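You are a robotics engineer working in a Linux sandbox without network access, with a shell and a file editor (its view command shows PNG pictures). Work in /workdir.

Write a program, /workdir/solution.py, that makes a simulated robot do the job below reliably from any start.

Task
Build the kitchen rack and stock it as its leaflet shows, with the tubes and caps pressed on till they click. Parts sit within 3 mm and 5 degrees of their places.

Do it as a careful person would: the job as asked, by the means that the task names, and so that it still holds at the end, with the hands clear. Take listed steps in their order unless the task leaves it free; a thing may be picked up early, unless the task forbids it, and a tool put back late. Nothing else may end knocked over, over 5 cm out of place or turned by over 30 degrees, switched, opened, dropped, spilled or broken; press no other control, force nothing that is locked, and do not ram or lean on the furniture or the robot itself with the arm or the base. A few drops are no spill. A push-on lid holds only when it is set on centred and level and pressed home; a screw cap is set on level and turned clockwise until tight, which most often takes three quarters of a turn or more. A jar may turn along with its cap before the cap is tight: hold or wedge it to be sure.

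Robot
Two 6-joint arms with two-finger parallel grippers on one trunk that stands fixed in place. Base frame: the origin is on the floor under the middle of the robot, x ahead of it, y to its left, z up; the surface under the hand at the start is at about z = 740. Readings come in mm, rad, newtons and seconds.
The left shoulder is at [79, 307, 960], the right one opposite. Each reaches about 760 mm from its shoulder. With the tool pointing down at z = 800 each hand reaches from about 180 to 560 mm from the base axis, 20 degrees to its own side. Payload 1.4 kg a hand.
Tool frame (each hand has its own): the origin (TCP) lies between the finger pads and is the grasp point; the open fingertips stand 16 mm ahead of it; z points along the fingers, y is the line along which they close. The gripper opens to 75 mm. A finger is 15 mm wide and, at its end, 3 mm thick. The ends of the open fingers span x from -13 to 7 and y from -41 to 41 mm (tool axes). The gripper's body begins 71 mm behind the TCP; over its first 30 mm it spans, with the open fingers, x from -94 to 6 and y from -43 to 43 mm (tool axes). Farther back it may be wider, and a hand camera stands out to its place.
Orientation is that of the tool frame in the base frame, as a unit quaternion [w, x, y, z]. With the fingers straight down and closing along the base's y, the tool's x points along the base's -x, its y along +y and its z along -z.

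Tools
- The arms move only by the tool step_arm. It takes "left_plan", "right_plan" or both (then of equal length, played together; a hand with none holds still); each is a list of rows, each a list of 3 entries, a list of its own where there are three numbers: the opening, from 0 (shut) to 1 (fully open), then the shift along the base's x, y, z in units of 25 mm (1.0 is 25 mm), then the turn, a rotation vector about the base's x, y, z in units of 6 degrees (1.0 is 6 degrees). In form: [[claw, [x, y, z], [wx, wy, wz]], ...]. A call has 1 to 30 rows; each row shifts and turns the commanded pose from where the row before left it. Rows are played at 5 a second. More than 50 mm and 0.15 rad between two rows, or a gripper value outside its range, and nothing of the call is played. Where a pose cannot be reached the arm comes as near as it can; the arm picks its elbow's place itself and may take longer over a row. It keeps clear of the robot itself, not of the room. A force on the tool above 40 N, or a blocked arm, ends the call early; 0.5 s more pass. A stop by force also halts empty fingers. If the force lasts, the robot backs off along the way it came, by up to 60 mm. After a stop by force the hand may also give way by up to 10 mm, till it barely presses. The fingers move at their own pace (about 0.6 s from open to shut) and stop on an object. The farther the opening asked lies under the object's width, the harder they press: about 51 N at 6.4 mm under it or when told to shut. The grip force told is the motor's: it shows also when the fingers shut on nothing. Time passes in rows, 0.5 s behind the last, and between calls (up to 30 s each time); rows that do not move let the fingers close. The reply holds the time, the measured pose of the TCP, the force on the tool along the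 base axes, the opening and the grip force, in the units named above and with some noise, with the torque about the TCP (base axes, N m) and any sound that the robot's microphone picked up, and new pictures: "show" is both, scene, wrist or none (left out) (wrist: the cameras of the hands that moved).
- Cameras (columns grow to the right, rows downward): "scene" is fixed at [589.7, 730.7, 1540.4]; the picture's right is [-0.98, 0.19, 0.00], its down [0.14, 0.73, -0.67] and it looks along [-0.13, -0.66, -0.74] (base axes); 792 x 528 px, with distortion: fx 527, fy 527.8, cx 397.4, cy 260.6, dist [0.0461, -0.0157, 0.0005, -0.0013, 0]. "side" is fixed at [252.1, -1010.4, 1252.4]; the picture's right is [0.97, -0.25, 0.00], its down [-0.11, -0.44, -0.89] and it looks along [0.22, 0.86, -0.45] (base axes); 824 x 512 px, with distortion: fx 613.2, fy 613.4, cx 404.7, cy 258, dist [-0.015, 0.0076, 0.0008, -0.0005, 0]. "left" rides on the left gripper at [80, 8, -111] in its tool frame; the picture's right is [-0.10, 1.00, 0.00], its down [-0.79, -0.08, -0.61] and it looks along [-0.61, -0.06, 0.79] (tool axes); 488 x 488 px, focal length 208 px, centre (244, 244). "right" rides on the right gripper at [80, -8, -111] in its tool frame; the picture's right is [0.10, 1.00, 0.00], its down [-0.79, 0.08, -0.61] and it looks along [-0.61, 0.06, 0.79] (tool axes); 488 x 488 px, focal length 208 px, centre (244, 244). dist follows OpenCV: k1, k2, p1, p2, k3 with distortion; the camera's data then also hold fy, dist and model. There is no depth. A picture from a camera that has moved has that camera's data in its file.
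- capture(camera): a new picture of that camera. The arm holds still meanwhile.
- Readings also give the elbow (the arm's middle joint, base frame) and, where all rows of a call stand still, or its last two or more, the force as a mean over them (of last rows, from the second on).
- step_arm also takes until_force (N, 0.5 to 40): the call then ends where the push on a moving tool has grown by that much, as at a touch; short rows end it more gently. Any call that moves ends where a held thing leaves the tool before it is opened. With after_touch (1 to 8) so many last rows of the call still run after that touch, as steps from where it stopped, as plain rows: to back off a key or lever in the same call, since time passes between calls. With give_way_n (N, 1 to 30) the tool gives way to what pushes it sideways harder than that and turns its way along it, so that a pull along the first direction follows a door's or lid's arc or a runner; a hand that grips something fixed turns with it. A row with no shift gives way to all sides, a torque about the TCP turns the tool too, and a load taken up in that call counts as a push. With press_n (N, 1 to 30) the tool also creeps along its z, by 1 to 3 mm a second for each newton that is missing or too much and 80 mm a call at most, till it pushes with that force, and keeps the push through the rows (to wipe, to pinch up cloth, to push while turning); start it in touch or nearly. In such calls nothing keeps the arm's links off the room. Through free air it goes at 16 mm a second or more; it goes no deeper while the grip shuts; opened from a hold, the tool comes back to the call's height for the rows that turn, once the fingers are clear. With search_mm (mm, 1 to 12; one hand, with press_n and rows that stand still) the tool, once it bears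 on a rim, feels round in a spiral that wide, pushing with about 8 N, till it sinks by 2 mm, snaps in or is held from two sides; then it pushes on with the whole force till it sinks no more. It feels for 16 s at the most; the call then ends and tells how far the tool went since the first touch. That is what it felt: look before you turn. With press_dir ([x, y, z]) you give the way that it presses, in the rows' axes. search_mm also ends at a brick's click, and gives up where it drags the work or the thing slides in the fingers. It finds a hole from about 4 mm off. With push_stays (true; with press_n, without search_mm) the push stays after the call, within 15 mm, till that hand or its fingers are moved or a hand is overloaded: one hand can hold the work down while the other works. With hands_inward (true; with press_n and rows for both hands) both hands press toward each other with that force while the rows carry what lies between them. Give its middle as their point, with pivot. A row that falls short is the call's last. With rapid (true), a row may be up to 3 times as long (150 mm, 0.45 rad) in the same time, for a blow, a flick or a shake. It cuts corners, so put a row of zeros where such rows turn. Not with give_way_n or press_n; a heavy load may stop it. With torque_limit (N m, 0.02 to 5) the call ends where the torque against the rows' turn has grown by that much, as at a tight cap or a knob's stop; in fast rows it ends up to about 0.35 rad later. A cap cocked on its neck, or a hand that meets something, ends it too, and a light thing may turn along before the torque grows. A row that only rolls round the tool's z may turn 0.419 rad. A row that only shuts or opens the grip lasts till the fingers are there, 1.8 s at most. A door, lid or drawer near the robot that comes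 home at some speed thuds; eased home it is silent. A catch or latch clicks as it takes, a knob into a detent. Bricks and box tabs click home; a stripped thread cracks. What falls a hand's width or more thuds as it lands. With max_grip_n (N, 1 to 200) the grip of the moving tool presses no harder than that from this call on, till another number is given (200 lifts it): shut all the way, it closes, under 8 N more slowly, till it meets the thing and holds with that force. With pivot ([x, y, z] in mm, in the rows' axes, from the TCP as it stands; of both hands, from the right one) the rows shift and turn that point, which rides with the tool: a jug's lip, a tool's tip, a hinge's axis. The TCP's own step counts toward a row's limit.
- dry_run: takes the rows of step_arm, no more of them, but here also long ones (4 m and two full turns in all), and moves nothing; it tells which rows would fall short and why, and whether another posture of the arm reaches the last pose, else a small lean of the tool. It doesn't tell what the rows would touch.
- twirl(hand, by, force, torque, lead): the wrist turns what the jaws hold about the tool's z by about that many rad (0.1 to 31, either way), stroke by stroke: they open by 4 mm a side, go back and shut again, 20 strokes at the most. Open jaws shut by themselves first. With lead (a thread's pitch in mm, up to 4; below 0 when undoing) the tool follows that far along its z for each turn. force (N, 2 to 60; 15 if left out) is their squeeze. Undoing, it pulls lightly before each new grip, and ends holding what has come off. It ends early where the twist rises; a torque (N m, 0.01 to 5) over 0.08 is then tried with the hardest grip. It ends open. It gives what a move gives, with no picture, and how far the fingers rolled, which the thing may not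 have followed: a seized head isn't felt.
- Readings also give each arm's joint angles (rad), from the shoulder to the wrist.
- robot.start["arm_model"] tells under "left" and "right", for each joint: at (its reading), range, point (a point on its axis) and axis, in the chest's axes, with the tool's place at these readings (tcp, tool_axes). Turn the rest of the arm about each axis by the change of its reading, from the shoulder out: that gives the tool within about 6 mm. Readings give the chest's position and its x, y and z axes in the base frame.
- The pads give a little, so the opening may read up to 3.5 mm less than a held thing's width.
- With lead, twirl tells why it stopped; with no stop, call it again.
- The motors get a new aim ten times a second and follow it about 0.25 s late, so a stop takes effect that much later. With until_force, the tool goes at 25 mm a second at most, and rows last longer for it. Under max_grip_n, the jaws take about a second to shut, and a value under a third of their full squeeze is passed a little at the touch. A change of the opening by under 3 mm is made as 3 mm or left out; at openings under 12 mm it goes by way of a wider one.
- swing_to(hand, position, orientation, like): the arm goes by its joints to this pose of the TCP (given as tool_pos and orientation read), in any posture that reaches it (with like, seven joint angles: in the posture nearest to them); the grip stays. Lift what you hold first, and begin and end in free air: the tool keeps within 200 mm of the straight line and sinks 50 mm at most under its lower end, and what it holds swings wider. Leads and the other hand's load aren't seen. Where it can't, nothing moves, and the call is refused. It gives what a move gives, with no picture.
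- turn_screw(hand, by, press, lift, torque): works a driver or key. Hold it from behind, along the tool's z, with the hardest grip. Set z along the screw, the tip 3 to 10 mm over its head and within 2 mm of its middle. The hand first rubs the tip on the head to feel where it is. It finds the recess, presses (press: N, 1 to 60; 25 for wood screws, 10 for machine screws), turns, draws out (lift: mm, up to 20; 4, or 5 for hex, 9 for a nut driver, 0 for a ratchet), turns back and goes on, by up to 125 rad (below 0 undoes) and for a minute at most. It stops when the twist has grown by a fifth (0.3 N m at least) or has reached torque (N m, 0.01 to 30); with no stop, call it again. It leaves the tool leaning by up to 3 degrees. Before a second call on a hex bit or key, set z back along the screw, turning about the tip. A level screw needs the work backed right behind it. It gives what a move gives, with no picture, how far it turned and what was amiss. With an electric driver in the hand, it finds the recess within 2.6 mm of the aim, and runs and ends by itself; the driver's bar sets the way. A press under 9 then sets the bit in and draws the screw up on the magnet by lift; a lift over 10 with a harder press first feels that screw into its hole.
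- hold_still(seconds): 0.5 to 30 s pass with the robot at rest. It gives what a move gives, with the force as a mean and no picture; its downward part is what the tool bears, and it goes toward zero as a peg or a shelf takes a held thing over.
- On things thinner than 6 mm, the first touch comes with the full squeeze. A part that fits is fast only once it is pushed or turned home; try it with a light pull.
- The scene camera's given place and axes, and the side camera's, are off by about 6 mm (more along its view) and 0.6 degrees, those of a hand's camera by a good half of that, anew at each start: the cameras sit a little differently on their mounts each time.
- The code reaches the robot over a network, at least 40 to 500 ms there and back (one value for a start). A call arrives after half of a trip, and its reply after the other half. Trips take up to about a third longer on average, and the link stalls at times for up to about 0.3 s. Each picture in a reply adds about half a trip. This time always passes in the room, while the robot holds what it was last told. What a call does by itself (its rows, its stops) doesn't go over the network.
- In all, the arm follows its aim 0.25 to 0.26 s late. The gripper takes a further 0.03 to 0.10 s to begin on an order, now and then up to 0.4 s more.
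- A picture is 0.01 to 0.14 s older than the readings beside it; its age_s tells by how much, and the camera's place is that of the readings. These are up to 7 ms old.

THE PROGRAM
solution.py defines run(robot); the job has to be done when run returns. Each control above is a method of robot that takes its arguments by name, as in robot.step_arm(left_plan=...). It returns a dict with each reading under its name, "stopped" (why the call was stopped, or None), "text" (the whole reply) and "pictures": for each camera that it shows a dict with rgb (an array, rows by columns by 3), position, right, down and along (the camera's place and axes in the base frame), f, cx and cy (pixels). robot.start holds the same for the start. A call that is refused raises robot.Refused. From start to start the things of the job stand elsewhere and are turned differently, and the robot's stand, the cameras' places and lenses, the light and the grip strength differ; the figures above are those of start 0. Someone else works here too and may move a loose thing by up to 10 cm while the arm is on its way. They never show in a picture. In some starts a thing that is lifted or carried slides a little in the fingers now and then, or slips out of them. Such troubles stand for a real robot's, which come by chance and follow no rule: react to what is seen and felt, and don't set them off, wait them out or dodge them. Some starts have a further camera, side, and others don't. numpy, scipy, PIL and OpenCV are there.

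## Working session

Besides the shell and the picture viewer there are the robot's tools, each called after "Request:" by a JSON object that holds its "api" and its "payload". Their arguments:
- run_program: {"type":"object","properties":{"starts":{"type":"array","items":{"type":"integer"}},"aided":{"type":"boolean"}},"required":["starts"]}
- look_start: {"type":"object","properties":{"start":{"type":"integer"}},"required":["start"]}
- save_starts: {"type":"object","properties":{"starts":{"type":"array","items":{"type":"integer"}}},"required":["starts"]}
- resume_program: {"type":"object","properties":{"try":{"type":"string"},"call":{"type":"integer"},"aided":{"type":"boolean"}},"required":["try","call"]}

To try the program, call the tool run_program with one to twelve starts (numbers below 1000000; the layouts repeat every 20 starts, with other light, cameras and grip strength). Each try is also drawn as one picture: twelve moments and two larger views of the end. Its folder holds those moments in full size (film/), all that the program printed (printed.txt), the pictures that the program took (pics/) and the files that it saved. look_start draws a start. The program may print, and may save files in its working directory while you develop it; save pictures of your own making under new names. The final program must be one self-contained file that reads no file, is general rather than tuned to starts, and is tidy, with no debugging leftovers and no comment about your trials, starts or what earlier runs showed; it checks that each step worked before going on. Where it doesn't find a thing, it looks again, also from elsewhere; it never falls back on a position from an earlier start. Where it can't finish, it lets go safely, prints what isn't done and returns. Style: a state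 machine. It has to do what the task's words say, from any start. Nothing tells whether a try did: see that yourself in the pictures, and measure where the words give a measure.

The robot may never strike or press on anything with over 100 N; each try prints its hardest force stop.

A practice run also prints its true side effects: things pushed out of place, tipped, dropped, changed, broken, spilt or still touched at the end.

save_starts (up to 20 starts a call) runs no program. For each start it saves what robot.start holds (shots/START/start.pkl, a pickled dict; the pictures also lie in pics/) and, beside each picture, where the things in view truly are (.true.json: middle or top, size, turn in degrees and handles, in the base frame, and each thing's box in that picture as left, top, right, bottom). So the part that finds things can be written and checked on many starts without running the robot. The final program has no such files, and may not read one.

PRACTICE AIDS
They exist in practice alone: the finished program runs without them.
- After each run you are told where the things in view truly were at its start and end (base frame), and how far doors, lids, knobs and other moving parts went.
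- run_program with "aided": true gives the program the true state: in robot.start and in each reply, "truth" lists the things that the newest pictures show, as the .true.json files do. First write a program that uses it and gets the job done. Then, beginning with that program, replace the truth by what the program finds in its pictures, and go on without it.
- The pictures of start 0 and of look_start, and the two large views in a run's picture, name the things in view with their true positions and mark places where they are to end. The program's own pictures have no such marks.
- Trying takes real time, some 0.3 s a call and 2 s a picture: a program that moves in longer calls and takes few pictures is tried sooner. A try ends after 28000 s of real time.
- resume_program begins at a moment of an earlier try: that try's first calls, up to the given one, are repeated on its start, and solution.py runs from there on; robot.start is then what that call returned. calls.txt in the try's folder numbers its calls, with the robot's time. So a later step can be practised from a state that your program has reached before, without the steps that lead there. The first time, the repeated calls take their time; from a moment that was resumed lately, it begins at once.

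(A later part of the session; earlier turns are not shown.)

```bash
cd /workdir; cat src/p6z_scout.py
```

```text
# ---------------------------------------------------------------- keeping track of the parts

STOCK = {"base": 1, "orange shelf": 1, "pink box": 1, "blue box": 1, "yellow box": 1, "beige shelf": 1,
         "cap": 4, "long tube": 4, "short tube": 4}
UNKNOWN = (300, 60)
OVERVIEWS = [(300, 380, 20, 10), (480, 380, 25, 22), (500, 230, -20, 25), (320, 180, -15, 8)]


class Part(Thing):
    """A part of the job, with the evidence that it is there and, for a tube, that it is a long one."""

    def __init__(self, belief, kind, pose):
        super().__init__(belief, kind, SHAPES[kind], pose, lying_doubt(kind, pose, *UNKNOWN))
        self.sightings, self.longness = 1, 0.0

    @property
    def sure(self):
        return self.sightings >= 2 and (family(self.kind) != "tube" or abs(self.longness) > 1.1)

    @property
    def middle(self):
        return apply(self.pose, self.shape.middle[None])[0]


class Scout(Cell):
    """Finds the parts on the table, and finds them again when they have moved."""

    def __init__(self, robot):
        super().__init__(robot)
        self.bare, self.last_seen, self.rng = np.zeros(TABLE_GRID.shape[:2]), [], np.random.default_rng(0)
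        self.probe = Thing(self.belief, "probe", None, frame(), np.ones(6))
        for arm in self.arms:
            self.measure(self.picture(robot.start, arm.camera), arm.fingers)

    @property
    def loose(self):
        return [p for p in self.parts if p.parent is None]

    @property
    def rack(self):
        return next(p for p in self.parts if p.kind == "base")

    def carried_by(self, tray):
        return [p for p in self.parts if p.parent is tray]

    def lacking(self):
        return [kind for kind, n in STOCK.items() if sum(p.kind == kind and p.sure for p in self.parts) < n]

    def lose(self, part):
        self.parts.remove(part)
        self.last_seen.append(part.middle)

    def colours(self, picture, kind, but=None):
        others = [p for p in self.parts if p is not but] + [arm.fingers for arm in self.arms]
        return Colours(picture, kind, picture.covered(others))

    def review(self, picture, part):
        """Checks a loose part against a picture: True if it is seen, False if it is gone, None if that can't be told."""
        if norm(part.place - picture.camera.place) > 650:
            return None
        fit = self.fit(picture, part, lying_doubt(part.kind, part.pose, 10, 8))
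        if fit.count == 0:
            return None
        verdict = self.colours(picture, part.kind, part).judge(picture.camera.pose @ fit.pose)
        if fit.good and verdict.filled > (0.2 if part.sure or fit.quality > 0.65 else 0.45):
            fit.accept()
            part.sightings = min(part.sightings + (verdict.in_view > 0.5), 3)
            if family(part.kind) == "tube" and verdict.in_view > 0.75 and abs(part.longness) < 2.5:
                self.weigh_length(picture, part)
            return True
        if verdict.in_view < 0.7 or self.carried_by(part):
            return None
        part.sightings = min(part.sightings - 1, 1)
        if part.sightings <= 0 or verdict.filled < 0.2:
            self.lose(part)
        return False

    def weigh_length(self, picture, tube):
        """Adds what the colours and the edges at a tube's ends tell of its length."""
        vote, poses = self.colours(picture, tube.kind, tube).tube_lengths(tube.pose)
        vote = 0.6 * (vote - 0.15)
        for sign, (kind, pose) in zip((1, -1), poses.items()):
            self.probe.shape = SHAPES[kind]
            self.probe.put(pose, lying_doubt(kind, pose, 3, 3))
            fit = Fit(picture, self.probe, self.screens(tube))
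            for end in (1, -1) if fit.count else ():
                weight = fit.outline.weight * (end * fit.outline.points[:, 2] > SHAPES[kind].high[2] - 0.01)
                vote += sign * 1.3 * weight @ (fit.met - 0.4) / max(weight.sum(), 2)
        tube.longness += np.clip(vote, -1, 1)
        kind = "long tube" if tube.longness > 0 else "short tube"
        if kind != tube.kind:
            tube.kind, tube.shape = kind, SHAPES[kind]
            tube.put(poses[kind], lying_doubt(kind, poses[kind], *UNKNOWN))
            self.first_fit(picture, tube).accept()

    def first_fit(self, picture, thing):
        return Fit(picture, thing, self.screens(thing), roughly_there=True)

    def discover(self, picture, kind, rest):
        """Takes up the parts of a kind that lie in this way in the picture and are not yet known."""
        colours, probe = self.colours(picture, kind), self.probe
        small = colours.shape.radius < 60
        for _, pose in colours.guesses(rest, 12 if small else 3):
            if self.space().gaps(apply(pose, colours.shape.middle[None]), 0, table=False)[0] < 6:
                continue
            if family(kind) == "tube":
                vote, poses = colours.tube_lengths(pose)
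                kind = "long tube" if vote > 0 else "short tube"
                pose = poses[kind]
            probe.shape = SHAPES[kind]
            probe.put(pose, lying_doubt(kind, pose, *UNKNOWN))
            fit = self.first_fit(picture, probe)
            verdict = self.colours(picture, kind).judge(picture.camera.pose @ fit.pose)
            if small:
                found = fit.quality > (0.72 if kind == "cap" else 0.5) and verdict.filled > 0.55 and verdict.worst_border > 0.35
            else:
                found = fit.quality > 0.68 and verdict.worst_filled > 0.5
            if found and verdict.in_view > (0.75 if small else 0.55):
                part = Part(self.belief, kind, pose)
                self.parts.append(part)
                self.first_fit(picture, part).accept()
                if family(kind) == "tube":
                    self.weigh_length(picture, part)
                if not small:
                    break

    def scan(self, picture, odd=False):
        """Takes in all that a picture shows of the table; odd also looks for parts that have fallen over."""
        for part in sorted(self.loose, key=lambda p: (not p.sure, -p.shape.radius)):
            self.review(picture, part)
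        picture.silhouettes.clear()
        for kind in dict.fromkeys(k.replace("long", "short") for k in self.lacking()):
            for rest in ways_to_lie(kind)[:None if odd else 1]:
                self.discover(picture, kind, rest)
        local = apply(inverse(picture.camera.pose), TABLE_GRID)
        clear = picture.wood * ~picture.covered([arm.fingers for arm in self.arms])
        self.bare = np.maximum(self.bare, picture.lookup(clear, local) * (norm(local) < 800))

    def inspect(self, target, distance, lean, odd=False):
        """Scans a picture of a place, taken from a side that is chosen by chance."""
        toward = aimed(self.rng.uniform(0, 2 * np.pi), lean * DEG)[:3, 2]
        for arm in sorted(self.arms, key=lambda arm: -arm.side * (target[1] + self.rng.normal() * 50)):
            with contextlib.suppress(Trouble):
                return self.scan(self.view(arm, target, distance, toward), odd)

    def overview(self):
        """Scans the whole table from above."""
        for arm, (x, y, azimuth, tilt) in itertools.product(self.arms, OVERVIEWS):
            with contextlib.suppress(Trouble):
                self.park(self.other(arm))
                self.travel(arm, shift(x, y * arm.side, 1005) @ aimed(azimuth * arm.side * DEG, tilt * DEG))
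                self.scan(self.look(arm))

    def survey(self):
        """Looks again, and from elsewhere, until every part is known for sure."""
        places = [np.array([x, y, TABLE_Z]) for y in (420, 150, -420, -150) for x in (360, 620)]
        asked = collections.Counter()
        for attempt in range(30):
            lacking = [family(kind) for kind in self.lacking()]
            if not lacking:
                break
            for kind in "long tube", "short tube":
                tubes = [p for p in self.loose if p.kind == kind and p.sure]
                if sum(p.kind == kind and p.sure for p in self.parts) > STOCK[kind] and "tube" in lacking:
                    min(tubes, key=lambda p: abs(p.longness)).longness *= 0.1
            unsure = [p for p in self.loose if not p.sure and family(p.kind) in lacking and asked[p] < 3]
            if unsure:
                asked[unsure[0]] += 1
                self.inspect(unsure[0].middle, 290, 20)
            elif self.last_seen and asked[None] < 3:
                asked[None] += 1
                self.inspect(self.last_seen[-1] * (1, 1, 0) + Z * TABLE_Z, 330, 20, odd=True)
            else:
                asked["table"] += 1
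                self.inspect(places[asked["table"] % len(places)] + self.rng.normal(size=3) * (40, 60, 0), 330, 20, odd=True)
        self.last_seen.clear()
        for part in self.loose:
            if not part.sure and part.kind not in self.lacking():
                self.parts.remove(part)

    def find_rack(self, tray):
        """Seeks the rack around where it stood, by the edges of its top tray."""
        base, stood = self.rack, self.rack.local
        for arm in sorted(self.arms, key=lambda arm: -arm.side * tray.place[1]):
            with contextlib.suppress(Trouble):
                picture = self.view(arm, tray.middle, 300, -Z)
                for x, y in sorted(itertools.product(range(-120, 121, 30), repeat=2), key=norm):
                    base.put(moved(stood, (x, y, 0)), spread(12, 0.2, 0.05, 10))
                    fit = Fit(picture, tray, self.screens(tray))
                    if fit.count > 30 and fit.quality > 0.68:
                        return fit.accept()
        base.put(stood, spread(12, 0.2, 0.05, 10))

    def map_table(self):
        """Works out how far each place is from where the table has not been seen, and from where something may stand."""
        covered = Space([(p.shape, p.pose) for p in self.parts]).gaps(TABLE_GRID + 14 * Z, 0, table=False) < 12
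        self.bare = np.maximum(self.bare, covered)
        doubtful = cv2.morphologyEx(cv2.medianBlur(np.uint8(self.bare < 0.6), 5), cv2.MORPH_OPEN, np.ones((7, 7), np.uint8)) > 0
        self.to_edge = distance_transform_edt(~doubtful) * GRID_STEP
        far = doubtful & ((TABLE_GRID[..., 0] > 600) | (np.abs(TABLE_GRID[..., 1]) > 680))
        self.to_unseen = (distance_transform_edt(~far) - distance_transform_edt(far)) * GRID_STEP + 20
```

```bash
cd /workdir; cat src/p7_plan.py src/p7z_planner.py
```

```text
# ---------------------------------------------------------------- choosing grips

HOVER = 45.0
HALF_TURN = spin(2, np.array([0, np.pi]))
PRESS_FORCES = (16, 21, 26, 30, 34, 38, 42, 45)

# The leaflet: each step's part, the tray that it goes on, and its places there.
STEPS = [("long tube", "base", PEGS + 60.5 * Z), ("blue box", "base", [TRAY_FLOOR * Z]), ("beige shelf", "base", [103 * Z]),
         ("short tube", "beige shelf", PEGS + 48 * Z), ("pink box", "beige shelf", [TRAY_FLOOR * Z]),
         ("orange shelf", "beige shelf", [78 * Z]), ("cap", "orange shelf", PEGS + TRAY_RIM * Z),
         ("yellow box", "orange shelf", [TRAY_FLOOR * Z])]


def clicks(kind):
    """Whether a part of this kind is pressed onto a peg."""
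    return family(kind) in ("tube", "cap")


def rack_at(site):
    """For each step, the poses that its parts have in a rack whose base has this pose."""
    poses = {"base": [site]}
    for kind, tray, places in STEPS:
        poses[kind] = [poses[tray][0] @ shift(*place) for place in places]
    return poses


def rack_before(site, kind):
    """The solids that stand while a part of this kind is fetched."""
    poses = rack_at(site)
    built = list(poses)[:list(poses).index(kind) + clicks(kind)]
    return [(SHAPES[k], pose) for k in built for pose in poses[k]]


def pinch(point, turn, down, reach):
    """The tool's pose with its pads on a point and its fingertips reach mm further down."""
    dx, _, dz = down @ turn[:3, :3]
    lowest = max(7 * dx, -4.7 * dx) + FINGERTIP * dz
    from_tip = (dx + FINGERTIP * dz - lowest + reach) / (dx / 4 + dz)
    return shift(*point) @ turn @ shift(from_tip / 4 - 1, 0, from_tip - FINGERTIP)


class Grips:
    """The ways to hold one kind of part, as poses of the tool in the part's axes, each with a cost."""

    def __init__(self, kind):
        shape, self.family = SHAPES[kind], family(kind)
        top, rows = shape.high[2], []
        if self.family == "tube":
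            self.width, self.opening = 2 * TUBE_RADIUS, 40.0
            for lean, at in itertools.product((-28, -22, -15, 0, 15, 30, 40, 48, 55), (0, top - 24, top - 14)):
                if lean < 10 or at == 0:
                    rows.append(((0, 0, at), aimed(0, (90 + lean) * DEG), X, 8.0, at / 30))
        elif self.family == "cap":
            self.width, self.opening = 2 * CAP_RADIUS, 42.0
            rows = [((0, 0, 12), aimed(0, lean * DEG), -Z, 9.0 - 3 * (lean > 50), abs(lean - 25) / 40)
                    for lean in (-10, 0, 10, 20, 30, 38, 44, 48, 52, 55)]
        elif self.family == "box":
            self.width, self.opening = BOX_WIDTH, FULL_OPENING
            for lean, at in itertools.product((-25, -12, 0, 12, 25, 35, 45, 52, 60), (0, -20, -45)):
                rows.append(((at, 0, top - 14), aimed(0, lean * DEG), -Z, 15.0, (at / 22) ** 2 + abs(lean) / 90))
        else:
            self.width, self.opening = TRAY_WALL, 20.0
            a, b = np.array(TRAY_HALF) - TRAY_WALL / 2
            for lean, side in itertools.product((-20, 0, 15, 30, 40, 48, 55), (1, -1)):
                turn = aimed(0, lean * DEG)
                rows += [((at, side * b, 13), turn, -Z, 7.0, (at / 30) ** 2) for at in (0, -25, -50)]
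                rows += [((side * a, at, 13), spin(2, np.pi / 2) @ turn, -Z, 7.0, 0.7 + (at / 25) ** 2) for at in (0, -20)]
        self.points = np.array([row[0] for row in rows], float)
        self.poses = np.array([pinch(*row[:4]) for row in rows])
        self.costs = np.array([row[4] for row in rows])

    def alike(self, upright):
        """Turns that leave the part looking the same."""
        round_about = spin(2, np.arange(0, 360, 12) * DEG)
        if self.family == "tube":
            over = spin(0, np.array([0, np.pi]))
            return (over[:, None] @ round_about).reshape(-1, 4, 4) if upright else over
        return round_about if self.family == "cap" else HALF_TURN

    def slants(self, picking):
        """Ways to meet the part, as (turn, opening, cost); a tube met out of square turns into line as the fingers shut."""
        found = [(frame(), self.opening, 0)]
        if clicks(self.family):
            found.append((frame(), self.width + 9, 2))
        if self.family == "tube" and picking:
            found += [(spin(0, s * a * DEG), opening, cost) for a, opening, cost in ((15, 55, 2), (30, 68, 4), (45, 75, 8)) for s in (1, -1)]
        return found

    def tools(self, pose, slant):
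        """The tool's poses for every symmetry and grip, with the part at the pose."""
        about = frame(p=self.points)
        return pose @ self.alike(abs(pose[2, 2]) > 0.7)[:, None] @ (about @ slant @ inverse(about) @ self.poses)


GRIPS = {kind: Grips(kind) for kind in SHAPES}


def hazard(arm, tools, opening, width, space, target, pressing, least_slack):
    """How tight it is to lower the hand to each pose, and to press there; infinite where it can't be done."""
    q, slack = arm.joints(tools)
    slack = np.minimum(slack, arm.joints(moved(tools, Z * HOVER * 0.7))[1] + 3)
    cost, able = np.full(slack.shape, np.inf), slack > least_slack
    if pressing and able.any():
        pressed = bearing_down(arm.side, q[able], np.zeros(3), PRESS_FORCES[-3])
        from_stand = Space([(ROBOT_STAND, frame())]).gaps(*arm.balls(pressed, width), table=False).min(1)
        able[able] = (from_stand > 5) & (joint_slack(pressed) > 0)
    if able.any():
        places, radii = arm.balls(q[able], opening)
        finger = np.arange(len(radii)) < 2 * len(FINGER_BALLS)
        tip = finger & (radii < 4)
        on_the_way = places + Z * np.array([0, 14, 28, HOVER])[:, None, None, None]
        shut = arm.balls(q[able], min(opening, width))[0]
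        room = space.gaps(np.concatenate([on_the_way, shut[None]]), radii, table=False, within=22).min(0) + 6 * tip
        room = np.minimum(room, places[..., 2] - radii - TABLE_Z + np.where(tip, 20, 4 * finger)).min(1)
        own = target.gaps(places, radii, table=False, within=5)
        fits = (own > np.where(finger, 0.5, 4)).all(1) & ((places[..., 2] - radii).min(1) > TABLE_Z + 0.8) & (room > 7)
        cost[able] = np.where(fits, 6 * (1 - np.minimum(room, 20) / 20) ** 2 + 5 * (1 - np.minimum(slack[able], 40) / 40) ** 2, np.inf)
    return cost


class Stance:
    """For each grip, an arm's best way to a part at a pose: its cost, and the tool's pose in the part's axes."""

    def __init__(self, arm, kind, pose, space, picking=False, pressing=False, least_slack=4.0):
        grips = GRIPS[kind]
        self.arm, self.pose, n = arm, pose, len(grips.costs)
        self.cost, self.local, self.opening = np.full(n, np.inf), np.zeros((n, 4, 4)), np.zeros(n)
        target = Space([(SHAPES[kind], pose)])
        for slant, opening, extra in grips.slants(picking and abs(pose[2, 2]) < 0.7):
            tools, worth = grips.tools(pose, slant), np.flatnonzero(self.cost > extra)
            cost = hazard(arm, tools[:, worth], opening, grips.width, space, target, pressing, least_slack) + extra
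            for column, g in enumerate(worth):
                best = cost[:, column].argmin()
                if cost[best, column] < self.cost[g]:
                    self.cost[g], self.local[g], self.opening[g] = cost[best, column], inverse(pose) @ tools[best, g], opening


# ---------------------------------------------------------------- deciding what to move where

Move = collections.namedtuple("Move", "cost part arm grip hold opening goal turn release tray place")
Tow = collections.namedtuple("Tow", "cost box arm along hook way swept")
FINGERTIP_POINT = np.array([1, 0, FINGERTIP])
BOX_FRICTION_RADIUS = 94.0


def shoulder(arm):
    return np.array([60, 300 * arm.side, TABLE_Z])


def cheapest(moves):
    return min((move for move in moves if np.isfinite(move.cost)), key=lambda move: move.cost, default=None)


def clearance(space, shape, poses, within=40.0):
    """How far a solid is from all else, at each of these poses."""
    return space.gaps(apply(poses, shape.balls[:, :3]), shape.balls[:, 3], table=False, within=within).min(-1)


def dragged(pose, point, step, count):
    """The poses of a box that is drawn along by one of its points."""
    poses, c2 = [], BOX_FRICTION_RADIUS ** 2
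    for _ in range(count):
        p = (pose[:3, :3] @ point) * (1, 1, 0)
        v = (c2 * step + p * (p @ step)) / (c2 + p @ p)
        pose = frame(p=pose[:3, 3] + v) @ spin(2, np.cross(p, v)[2] / c2) @ frame(pose[:3, :3])
        poses.append(pose)
    return np.array(poses)


class Planner:
    """Works out the next move from where the parts are."""

    def __init__(self, cell):
        self.cell, self.site, self.failures = cell, None, collections.Counter()
        self.slot_stances, self.checked, self.bad_sites = {}, {}, []

    def part(self, kind):
        return next(p for p in self.cell.parts if p.kind == kind)

    @property
    def stock(self):
        """The parts that are yet to go on the rack."""
        return [p for p in self.cell.loose if p.kind != "base" and p.sure]

    def open_places(self, kind, tray, places):
        taken = [p.local[:3, 3] for p in self.cell.parts if p.kind == kind and p.parent is not None]
        return [place for place in places if all(norm(place - t) > 30 for t in taken)]

    def next_step(self):
        return next((step for step in STEPS if self.open_places(*step)), None)

    def pickings(self, part, space=None, pose=None, least_slack=4.0):
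        space, pose = space or self.cell.space(without=[part]), part.pose if pose is None else pose
        return [Stance(arm, part.kind, pose, space, picking=True, least_slack=least_slack) for arm in self.cell.arms]

    def join(self, part, picking, placing, tray=None, place=None):
        """The best move that takes a part and sets it down in one grip; what has failed before costs more."""
        grips = GRIPS[part.kind]
        cost = picking.cost + placing.cost + grips.costs + [3 * self.failures[part, picking.arm, g] for g in range(len(grips.costs))]
        g = cost.argmin()
        return Move(cost[g] + self.failures[part, picking.arm] + self.cell.idle(picking.arm), part, picking.arm, g,
                    picking.local[g], picking.opening[g], placing.pose, placing.local[g] @ inverse(grips.poses[g]), placing.opening[g], tray, place)

    def choose_site(self):
        """A place that both arms reach well, with few parts on it and room behind it."""
        base = self.part("base")
        x, y, turn = np.meshgrid(np.arange(340, 481, 10), np.arange(-140, 141, 10), (-10, 0, 10, 80, 90, 100))
        sites = (shift(x, y) @ spin(2, turn * DEG) @ ways_to_lie("base")[0]).reshape(-1, 4, 4)
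        pegs, sideways = apply(sites, PEGS)[..., 0], np.abs(sites[:, 1, 3])
        cost = (np.maximum(275 - pegs.min(1), 0) / 20 + np.maximum(pegs.max(1) - 460, 0) / 25
                + np.maximum(sideways + 0.8 * pegs.max(1) - 465, 0) / 20 + sideways / 150)
        for site in self.bad_sites:
            cost += np.interp(norm(sites[:, :3, 3] - site[:3, 3]), (30, 90), (6, 0))
        for part in self.stock:
            gap = (base.shape.distance(apply(inverse(sites) @ part.pose, part.shape.balls[:, :3])) - part.shape.balls[:, 3]).min(1)
            cost += np.interp(gap, (18, 22, 70), (2, 0.9, 0)) * (1 + 3 * (family(part.kind) == "shelf"))
        self.settle_on(sites[cost.argmin()])

    def settle_on(self, site):
        """Notes how the arms can reach each place in a rack that stands there."""
        self.site, self.checked = site, {}
        for kind, poses in rack_at(site).items():
            others = [[s for s in rack_before(site, kind) if norm(s[1][:3, 3] - pose[:3, 3]) > 1] for pose in poses]
            self.slot_stances[kind] = [[Stance(arm, kind, pose, Space(solids + [(ROBOT_STAND, frame())]), pressing=clicks(kind))
                                        for arm in self.cell.arms] for pose, solids in zip(poses, others)]

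    def fetching_cost(self, part, pose):
        """How hard it will be to bring a part from this pose to its worst place, with the rack as high as it is by then."""
        order = [step[0] for step in STEPS]
        gone = [p for p in self.cell.parts if p is part or p not in self.stock or order.index(p.kind) <= order.index(part.kind)]
        pickings = self.pickings(part, self.cell.space(without=gone, more=rack_before(self.site, part.kind)), pose, 16)
        return max(min((a.cost + b.cost + GRIPS[part.kind].costs).min() for a, b in zip(pickings, placings))
                   for placings in self.slot_stances[part.kind])

    def awkward(self):
        """The parts that have to be brought closer or into the open before the rack grows."""
        for part in self.stock:
            if part not in self.checked or norm(self.checked[part][0] - part.place) > 8:
                self.checked[part] = part.place, self.fetching_cost(part, part.pose)
        return [p for p in self.stock if self.checked[p][1] > 14]

    def in_the_way(self, shape, poses, margin):
        """The loose parts that a solid at these poses would come close to."""
        return [p for p in self.stock if clearance(Space([(p.shape, p.pose)]), shape, poses).min() < margin]

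    def put_aside(self, part, keep_free=()):
        """A move to a free spot from which the part can later be fetched; None if there is none."""
        cell, shape = self.cell, part.shape
        pickings = [p for p in self.pickings(part) if np.isfinite(p.cost).any()]
        space = cell.space(without=[part], more=[(SHAPES["base"], self.site), *keep_free])
        spots, options = TABLE_GRID[8:60:3, ::3].reshape(-1, 3), []
        spots = spots[on_grid(cell.to_edge, spots) > shape.radius + 35]
        for picking in pickings:
            away = spots - shoulder(picking.arm)
            near = (norm(away) > 250) & (norm(away) < 560) & (np.abs(heading(away)) < 65 * DEG)
            for turn in (0,) if part.kind == "cap" else (0, 35 * DEG, -35 * DEG, 90 * DEG):
                poses = frame(p=spots[near] * (1, 1, 0)) @ spin(2, heading(away[near]) + turn) @ ways_to_lie(part.kind)[0]
                room = clearance(space, shape, poses, 80)
                from_rack = clearance(Space([(SHAPES["base"], self.site)]), shape, poses, 130)
                cost = ((80 - room) / 10 + (130 - from_rack) / 20 + np.maximum(norm(away[near]) - 430, 0) / 40 + 2 * abs(turn)
                        + norm(poses[:, :3, 3] - part.place) / 200 + picking.cost.min() + cell.idle(picking.arm))
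                options += [(c, picking, pose) for c, r, pose in zip(cost, room, poses) if r > 18]
        tried, moves = [], []
        for cost, picking, pose in sorted(options, key=lambda option: option[0]):
            if len(tried) < 40 and len(moves) < 4 and all(norm((pose - t)[:3] * (40, 40, 40, 1)).sum() > 45 for t in tried):
                tried.append(pose)
                move = self.join(part, picking, Stance(picking.arm, part.kind, pose, cell.space(without=[part])))
                if np.isfinite(move.cost) and (later := self.fetching_cost(part, pose)) < 10:
                    moves.append(move._replace(cost=move.cost + cost + later))
        return cheapest(moves)

    def set_base(self):
        """The move that brings the base to its site, or makes room for that; None if there is none."""
        base, blockers = self.part("base"), self.in_the_way(SHAPES["base"], self.site[None], 18)
        if blockers:
            return self.clear_away(blockers)
        space = self.cell.space(without=[base])
        return cheapest(self.join(base, picking, Stance(picking.arm, "base", self.site, space))
                        for picking in self.pickings(base)) or self.make_room(base)

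    def mount(self):
        """The best move for the leaflet's next step, far places first."""
        kind, tray, places = self.next_step()
        tray, moves = self.part(tray), []
        parts = [p for p in self.stock if p.kind == kind]
        pickings = [self.pickings(p) for p in parts]
        for place in self.open_places(kind, tray, places):
            goal = tray.pose @ shift(*place)
            for i, arm in enumerate(self.cell.arms):
                placing = Stance(arm, kind, goal, self.cell.space(without=parts[:len(parts) == 1]), pressing=clicks(kind))
                moves += [self.join(p, picking[i], placing, tray, place) for p, picking in zip(parts, pickings)]
        return cheapest(move._replace(cost=move.cost - move.goal[0, 3] / 100 + 2 * self.failures[kind, tuple(move.place)]) for move in moves)

    def tow(self, box):
        """A way to hook a box by its far edge and draw it to where it can be gripped; None if there is none."""
        cell, tows = self.cell, []
        fixed = Space([(p.shape, p.pose) for p in cell.parts if p not in self.stock])
        out = np.sign(box.pose[0, 1])
        for arm, along in itertools.product(cell.arms, (-78, -60, -40, -20, 0, 20, 40, 60, 78)):
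            edge = np.array([along, out * BOX_WIDTH / 2, box.shape.high[2]])
            at = apply(box.pose, edge[None])[0]
            azimuth = heading(at - shoulder(arm))
            tilt, roll = np.meshgrid((50, 54, 58, 62, 66, 70), (-90, 90))
            turns = (aimed(azimuth, tilt * DEG) @ spin(2, roll * DEG)).reshape(-1, 4, 4)
            past = spin(2, azimuth)[:3, 0] * 9 - Z * (1 + 9 / np.tan(tilt.ravel() * DEG))[:, None]
            hooks = frame(p=at + past) @ turns @ shift(*-FINGERTIP_POINT)
            q, slack = arm.joints(hooks)
            room = Space([(p.shape, p.pose) for p in cell.parts if p is not box]).gaps(*arm.balls(q, 0), table=False).min(1)
            effort = np.where((slack > 2) & (room > 8), (tilt.ravel() - 50) / 4 + np.maximum(20 - slack, 0) / 4 + np.maximum(25 - room, 0) / 5, np.inf)
            if np.isinf(effort.min()):
                continue
            hook = hooks[effort.argmin()]
            for aside in (-30, -15, 0, 15, 30):
                step = -10 * spin(2, azimuth + aside * DEG)[:3, 0]
                slant = angle_between(step, -out * box.pose[:3, 1])
                poses = dragged(box.pose, edge, step, 26)
                hand = arm.balls(arm.joints(moved(hook[None], step * np.arange(1, 27)[:, None]))[0], 0)
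                free = np.logical_and.accumulate((clearance(fixed, box.shape, poses) > 12) & (fixed.gaps(*hand, table=False).min(1) > 8))
                reach = np.max([a.joints(poses[:, None, None] @ GRIPS[box.kind].tools(frame(), frame()))[1] for a in cell.arms], (0, 2, 3))
                good = np.flatnonzero(free & (reach > 35))
                if slant < 40 * DEG and len(good):
                    swept = poses[:good[0] + 1]
                    cost = effort.min() + len(swept) / 3 + abs(along) / 40 + (slant / DEG / 20) ** 2 + abs(aside) / 20
                    tows.append(Tow(cost + 4 * len(set(self.in_the_way(box.shape, swept, 14)) - {box}) + self.failures[box, arm, along],
                                    box, arm, along, inverse(box.pose) @ hook, step * len(swept), swept))
        return cheapest(tows)

    def note_failure(self, move):
        if isinstance(move, Tow):
            self.failures[move.box, move.arm, move.along] += 2
        else:
            self.failures.update([(move.part, move.arm, move.grip), (move.part, move.arm)])
            if move.tray is not None:
                self.failures[move.part.kind, tuple(move.place)] += 1

    def clear_away(self, parts, keep_free=()):
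        """The best move that puts one of these parts aside; None if there is none."""
        return next(filter(None, (self.put_aside(part, keep_free) for part in sorted(parts, key=lambda p: p.shape.radius))), None)

    def make_room(self, part):
        return self.clear_away(set(self.in_the_way(part.shape, part.pose[None], 35)) - {part}, [(part.shape, part.pose)])

    def gather(self):
        """A move that brings an awkward part closer, or makes room for that; None if there is no need or no way."""
        for part in sorted(self.awkward(), key=lambda p: p.shape.radius):
            move = self.put_aside(part)
            if move is None and family(part.kind) == "box" and (move := self.tow(part)):
                blockers = set(self.in_the_way(part.shape, move.swept, 14)) - {part}
                if blockers:
                    move = self.clear_away(blockers, [(part.shape, pose) for pose in move.swept[::3]])
            if move is not None:
                return move
        return None

    def next_move(self):
        """What to do next; None if no way is seen."""
        base = self.part("base")
        if self.site is None:
            self.choose_site()
        off_site = norm(base.place - self.site[:3, 3]) + 120 * norm(np.cross(base.pose[:3, 0], self.site[:3, 0]))
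        if off_site > 35 and not self.cell.carried_by(base):
            move = self.set_base()
            if move is None:
                self.bad_sites.append(self.site)
                self.site = None
            return move
        if off_site > 8:
            self.settle_on(base.pose)
        move = self.gather() or self.mount()
        if move is None:
            self.checked.clear()
            needed = [p for p in self.stock if p.kind == self.next_step()[0]]
            move = self.gather() or next(filter(None, map(self.make_room, needed)), None)
        return move
```

```bash
cd /workdir; cat src/p8_skills.py src/p9_job.py
```

```text
# ---------------------------------------------------------------- handling the parts

BETWEEN_PADS = np.array([1, 0, 1, 0, 1, 0])
IN_HAND = np.array([1.0, 0.25, 1.0, 0.4 * DEG, 1.0 * DEG, 0.4 * DEG])
SLIDE = np.array([4.0, 0.2, 4.0, 0.5 * DEG, 5 * DEG, 0.5 * DEG])
RACK_SLIP = spread(8, 0, 0, 5)
BOX_GRIP, FULL_GRIP = 14, 200


class Handler(Scout):
    """Takes, carries, fits and tows parts, and checks each time that it worked."""

    def __init__(self, robot):
        super().__init__(robot)
        self.way_back, self.astray = None, None

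    def approach(self, arm, pose, **options):
        if self.glide(arm, pose, **options)["stopped"]:
            raise Trouble(f"the {arm.name} hand met something")

    def confirm(self, arm, part):
        """Looks whether a part and its neighbours still lie where they did, and measures them."""
        picture, kind, before = self.look(arm), part.kind, part.place
        near = [p for p in self.loose if norm(p.place - part.place) < p.shape.radius + part.shape.radius + 90]
        seen = {p: self.review(picture, p) for p in sorted(near, key=lambda p: (p.shape.shiny, -p.shape.radius))}
        if part not in seen:
            seen[part] = self.measure(picture, part)
        if seen[part] is False or not set(seen) <= set(self.parts) or part.kind != kind or norm(part.place - before) > 20:
            raise Trouble(f"things have moved around the {kind}")
        return seen[part]

    def holds(self, arm):
        width = GRIPS[arm.held.kind].width
        return max(width - 4.5, 1.0) < arm.opening < width + 3.5

    def take(self, move):
        """Grips a part and lifts it."""
        arm, part, grip = move.arm, move.part, GRIPS[move.part.kind].poses[move.grip]
        self.park(self.other(arm))
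        self.travel(arm, moved(part.pose @ move.hold, Z * HOVER), move.opening)
        part.loosen(lying_doubt(part.kind, part.pose, 3, 3))
        seen = self.confirm(arm, part)
        self.approach(arm, moved(part.pose @ move.hold, Z * 22))
        if not (self.confirm(arm, part) or seen):
            part.sightings = 1
            raise Trouble(f"the {part.kind} can't be made out")
        tool = part.pose @ move.hold
        self.approach(arm, tool)
        self.settle(arm, tool)
        gentle = family(part.kind) == "box"
        self.play(arm, claw=0, hold=7 if gentle else 3, max_grip_n=BOX_GRIP if gentle else FULL_GRIP)
        doubt = adjoint(inverse(arm.pose)) @ (part.jacobian() - arm.jacobian())
        self.belief.replace(part.at, adjoint(grip) @ (doubt * BETWEEN_PADS[:, None]))
        part.local, part.parent = nudge(twist_of(inverse(arm.pose) @ tool) * BETWEEN_PADS) @ inverse(grip), arm
        part.loosen(IN_HAND, grip)
        arm.held, self.way_back = part, move._replace(goal=part.pose, turn=frame(), release=move.opening, tray=None)
        if not self.holds(arm):
            raise Trouble(f"the grip on the {part.kind} failed")
        self.approach(arm, moved(arm.pose, Z * HOVER), step=10)
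        self.watch(move, [])

    def watch(self, move, marks):
        """Measures the held part, which may have slid, and the things that it is guided by."""
        arm, part = move.arm, move.part
        picture = self.look(arm)
        if not self.holds(arm):
            raise Trouble(f"the {part.kind} slipped out")
        self.measure(picture, part, SLIDE, GRIPS[part.kind].poses[move.grip])
        return [self.measure(picture, mark, RACK_SLIP if mark.parent is None else None) for mark in marks]

    def marks(self, move):
        """The parts of the rack that show where a move is to end."""
        if move.tray is None:
            return []
        below = [] if move.tray.parent is None else [move.tray.parent]
        return below + [move.tray] + [p for p in self.carried_by(move.tray) if p is not move.part]

    def over(self, move, height):
        """The tool's pose with the held part this far above its goal."""
        goal = move.goal if move.tray is None else move.tray.pose @ shift(*move.place)
        return moved(goal @ move.turn @ inverse(move.part.local), Z * height)

    def bring(self, move):
        """Carries the held part to just above its goal, and lines it up there by sight."""
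        arm = move.arm
        self.travel(arm, self.over(move, HOVER))
        seen = self.watch(move, self.marks(move))
        if move.tray is not None:
            self.approach(arm, self.over(move, 25))
            seen += self.watch(move, self.marks(move))
            if not any(seen):
                self.astray = move.tray
                raise Trouble("the rack is not where it stood")
            self.line_up(move)

    def line_up(self, move):
        height = 8 if family(move.part.kind) == "box" else 18
        for _ in range(3):
            self.approach(move.arm, self.over(move, height))
            self.settle(move.arm, self.over(move, height))
            self.watch(move, self.marks(move))
            if norm((self.over(move, height) @ move.part.local - move.part.pose)[:2, 3]) < 1.2:
                break

    def height(self, move):
        """How far the held part is above its goal."""
        return (move.part.pose - self.over(move, 0) @ move.part.local)[2, 3]

    def pushing(self, arm, command, point, force):
        """The command that adds a downward force at a point of the tool."""
        return link_frames(arm.side, bearing_down(arm.side, joints_for(arm.side, command)[0], point, force))[-1]

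    def press_on(self, move):
        """Slides a tube or cap over its peg and presses harder and harder till it clicks."""
        arm, part = move.arm, move.part
        self.approach(arm, self.over(move, 8), hold=1)
        self.sounds.clear()
        self.approach(arm, self.over(move, 1.5), hold=2)
        if self.height(move) > 7:
            return False
        light = arm.command
        for force in PRESS_FORCES:
            push = blend(arm.command, self.pushing(arm, light, part.local[:3, 3], force), 2)
            if "snap" in "".join(self.sounds) or not self.reaches(arm, push) or self.play(arm, push, hold=2)["stopped"]:
                break
        self.play(arm, blend(arm.command, light, 3), hold=1)
        self.rack.loosen(spread(1.5, 0.1, 0.02, 0.7))
        return "snap" in "".join(self.sounds)

    def lower(self, move):
        """Lowers a tray or a box, or a small part that goes on the table, till it rests."""
        if move.tray is None:
            self.approach(move.arm, self.over(move, 12))
            self.settle(move.arm, self.over(move, 12), 2.0)
        elif family(move.part.kind) == "shelf":
            self.approach(move.arm, self.over(move, 7), hold=1)
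        self.approach(move.arm, self.over(move, -1), step=6, hold=2)
        return self.height(move) < 5

    def release(self, move):
        """Lets go of the part at its goal, draws back and looks whether it is there."""
        arm, part = move.arm, move.part
        self.play(arm, claw=move.release, hold=3, max_grip_n=FULL_GRIP)
        arm.held = None
        if move.tray is None:
            part.put(move.goal @ move.turn, lying_doubt(part.kind, move.goal @ move.turn, 4, 3))
        else:
            doubt = {"box": spread(2, 0.2, 0.05, 1.5), "shelf": spread(0.7, 2, 1, 0.4)}.get(family(part.kind), spread(0.3, 0.7, 0.4, 0.01))
            part.put(shift(*move.place) @ move.turn, doubt, move.tray)
        self.approach(arm, moved(arm.pose, Z * HOVER))
        picture = self.look(arm)
        if move.tray is None:
            self.review(picture, part)
        for thing in self.marks(move) + [part] * (move.tray is not None):
            self.measure(picture, thing, RACK_SLIP if thing.parent is None else None)

    def in_place(self, move):
        """Whether a part that was let go on the rack sits well within what the task allows."""
        miss = twist_of(inverse(shift(*move.place) @ move.turn) @ move.part.local)
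        return clicks(move.part.kind) or (norm(miss[:2]) < 2.0 and abs(miss[2]) < 3 and norm(miss[3:]) < 3 * DEG)

    def set_down(self, arm):
        """Lowers what a hand holds right where it is, and lets go."""
        lowest = apply(arm.held.pose, arm.held.shape.corners)[:, 2].min()
        self.glide(arm, moved(arm.pose, Z * (TABLE_Z - lowest)), step=6, until_force=12)
        self.play(arm, claw=arm.opening + 16, hold=3)
        arm.held = None
        self.glide(arm, moved(arm.pose, Z * HOVER))

    def free_hand(self, arm):
        """Draws a hand up and away after a trouble; what it holds goes back to where it lay."""
        self.play(arm, hold=2)
        if arm.held is not None and not self.holds(arm):
            self.lose(arm.held)
            arm.held = None
            self.play(arm, claw=max(self.way_back.release, arm.opening + 10), hold=3, max_grip_n=FULL_GRIP)
        arm.command = arm.reading
        if self.space(arm).gaps(*arm.balls(arm.q, arm.opening, arm.load)).min() < 5:
            self.glide(arm, moved(arm.pose, Z * 35))
        if arm.held is not None:
            self.bring(self.way_back)
            self.lower(self.way_back)
            self.release(self.way_back)

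    def drag(self, tow):
        """Hooks the shut fingers behind a box's far edge and draws it closer."""
        arm, box = tow.arm, tow.box
        self.park(self.other(arm))
        self.travel(arm, moved(box.pose @ tow.hook, Z * 30), 0)
        box.loosen(lying_doubt(box.kind, box.pose, 3, 3))
        self.confirm(arm, box)
        self.approach(arm, moved(box.pose @ tow.hook, Z * 10))
        self.confirm(arm, box)
        self.approach(arm, box.pose @ tow.hook, hold=1)
        start, count = arm.command, int(norm(tow.way) / 6) + 1
        way = tow.way + unit(tow.way) * 6
        rows = [self.pushing(arm, moved(start, way * k / count), FINGERTIP_POINT, 2) for k in range(count + 1)]
        self.play(arm, rows, hold=1)
        self.play(arm, [moved(start, way - unit(way) * 4 + Z * up) for up in (5, 20, 45)])
        box.put(tow.swept[-1], lying_doubt(box.kind, box.pose, 10, 6))
        self.review(self.look(arm), box)
# ---------------------------------------------------------------- the state machine

MOST_TROUBLES, MOST_MOVES = 30, 70


class Job:
    """Each state is a method that does its work, checks it and returns the next state."""

    def __init__(self, robot):
        self.cell = Handler(robot)
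        self.plan = Planner(self.cell)
        self.move, self.unfound = None, set()
        self.troubles = self.moves = 0

    def run(self):
        state = self.look_around
        while state is not None:
            state = self.step(state)

    def step(self, state):
        try:
            return state()
        except (Trouble, self.cell.robot.Refused) as trouble:
            print(f"{state.__name__}: {trouble}")
            self.troubles += 1
            return self.recover if self.troubles < MOST_TROUBLES else self.give_up

    def look_around(self):
        self.cell.overview()
        return self.find_parts

    def find_parts(self):
        self.cell.survey()
        self.cell.map_table()
        self.unfound = set(self.cell.lacking())
        return self.choose

    def choose(self):
        step = self.plan.next_step()
        if step is None:
            return self.finish
        if not self.unfound.issuperset(self.cell.lacking()):
            return self.find_parts
        if "base" in self.unfound or all(p.kind != step[0] for p in self.plan.stock):
            self.troubles += MOST_TROUBLES // 4
            raise Trouble("not found: " + ", ".join(sorted(self.unfound)))
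        self.move, self.moves = self.plan.next_move(), self.moves + 1
        if self.moves > MOST_MOVES:
            return self.give_up
        if self.move is None:
            raise Trouble(f"no way to bring a {step[0]}")
        return self.tow if isinstance(self.move, Tow) else self.take

    def tow(self):
        self.cell.drag(self.move)
        return self.choose

    def take(self):
        self.cell.take(self.move)
        return self.bring

    def bring(self):
        self.cell.bring(self.move)
        return self.fit

    def fit(self):
        cell, move = self.cell, self.move
        pressed = move.tray is not None and clicks(move.part.kind)
        for _ in range(3):
            if cell.press_on(move) if pressed else cell.lower(move):
                return self.release
            cell.line_up(move)
        raise Trouble(f"the {move.part.kind} does not go home")

    def release(self):
        move = self.move
        self.cell.release(move)
        if move.tray is not None and not self.cell.in_place(move):
            move.part.put(move.part.pose, spread(4, 3, 0.5, 2))
            raise Trouble(f"the {move.part.kind} is off its place")
        self.move = None
        return self.choose

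    def recover(self):
        cell = self.cell
        if self.move is not None:
            self.plan.note_failure(self.move)
            self.move = None
        for arm in cell.arms:
            cell.free_hand(arm)
        if cell.astray is not None:
            cell.find_rack(cell.astray)
            cell.astray = None
        return self.find_parts

    def finish(self):
        for arm in self.cell.arms:
            self.cell.park(arm)
        print("The rack is built and stocked.")

    def give_up(self):
        cell = self.cell
        for arm in cell.arms:
            with contextlib.suppress(Trouble, cell.robot.Refused):
                cell.free_hand(arm)
            with contextlib.suppress(Trouble, cell.robot.Refused):
                if arm.held is not None:
                    cell.set_down(arm)
                cell.park(arm)
        undone = [f"{len(places)} x {step[0]}" for step in STEPS if (places := self.plan.open_places(*step))]
        print("Not done: " + ", ".join(undone) if undone else "The rack is built and stocked.")


def run(robot):
    Job(robot).run()
```

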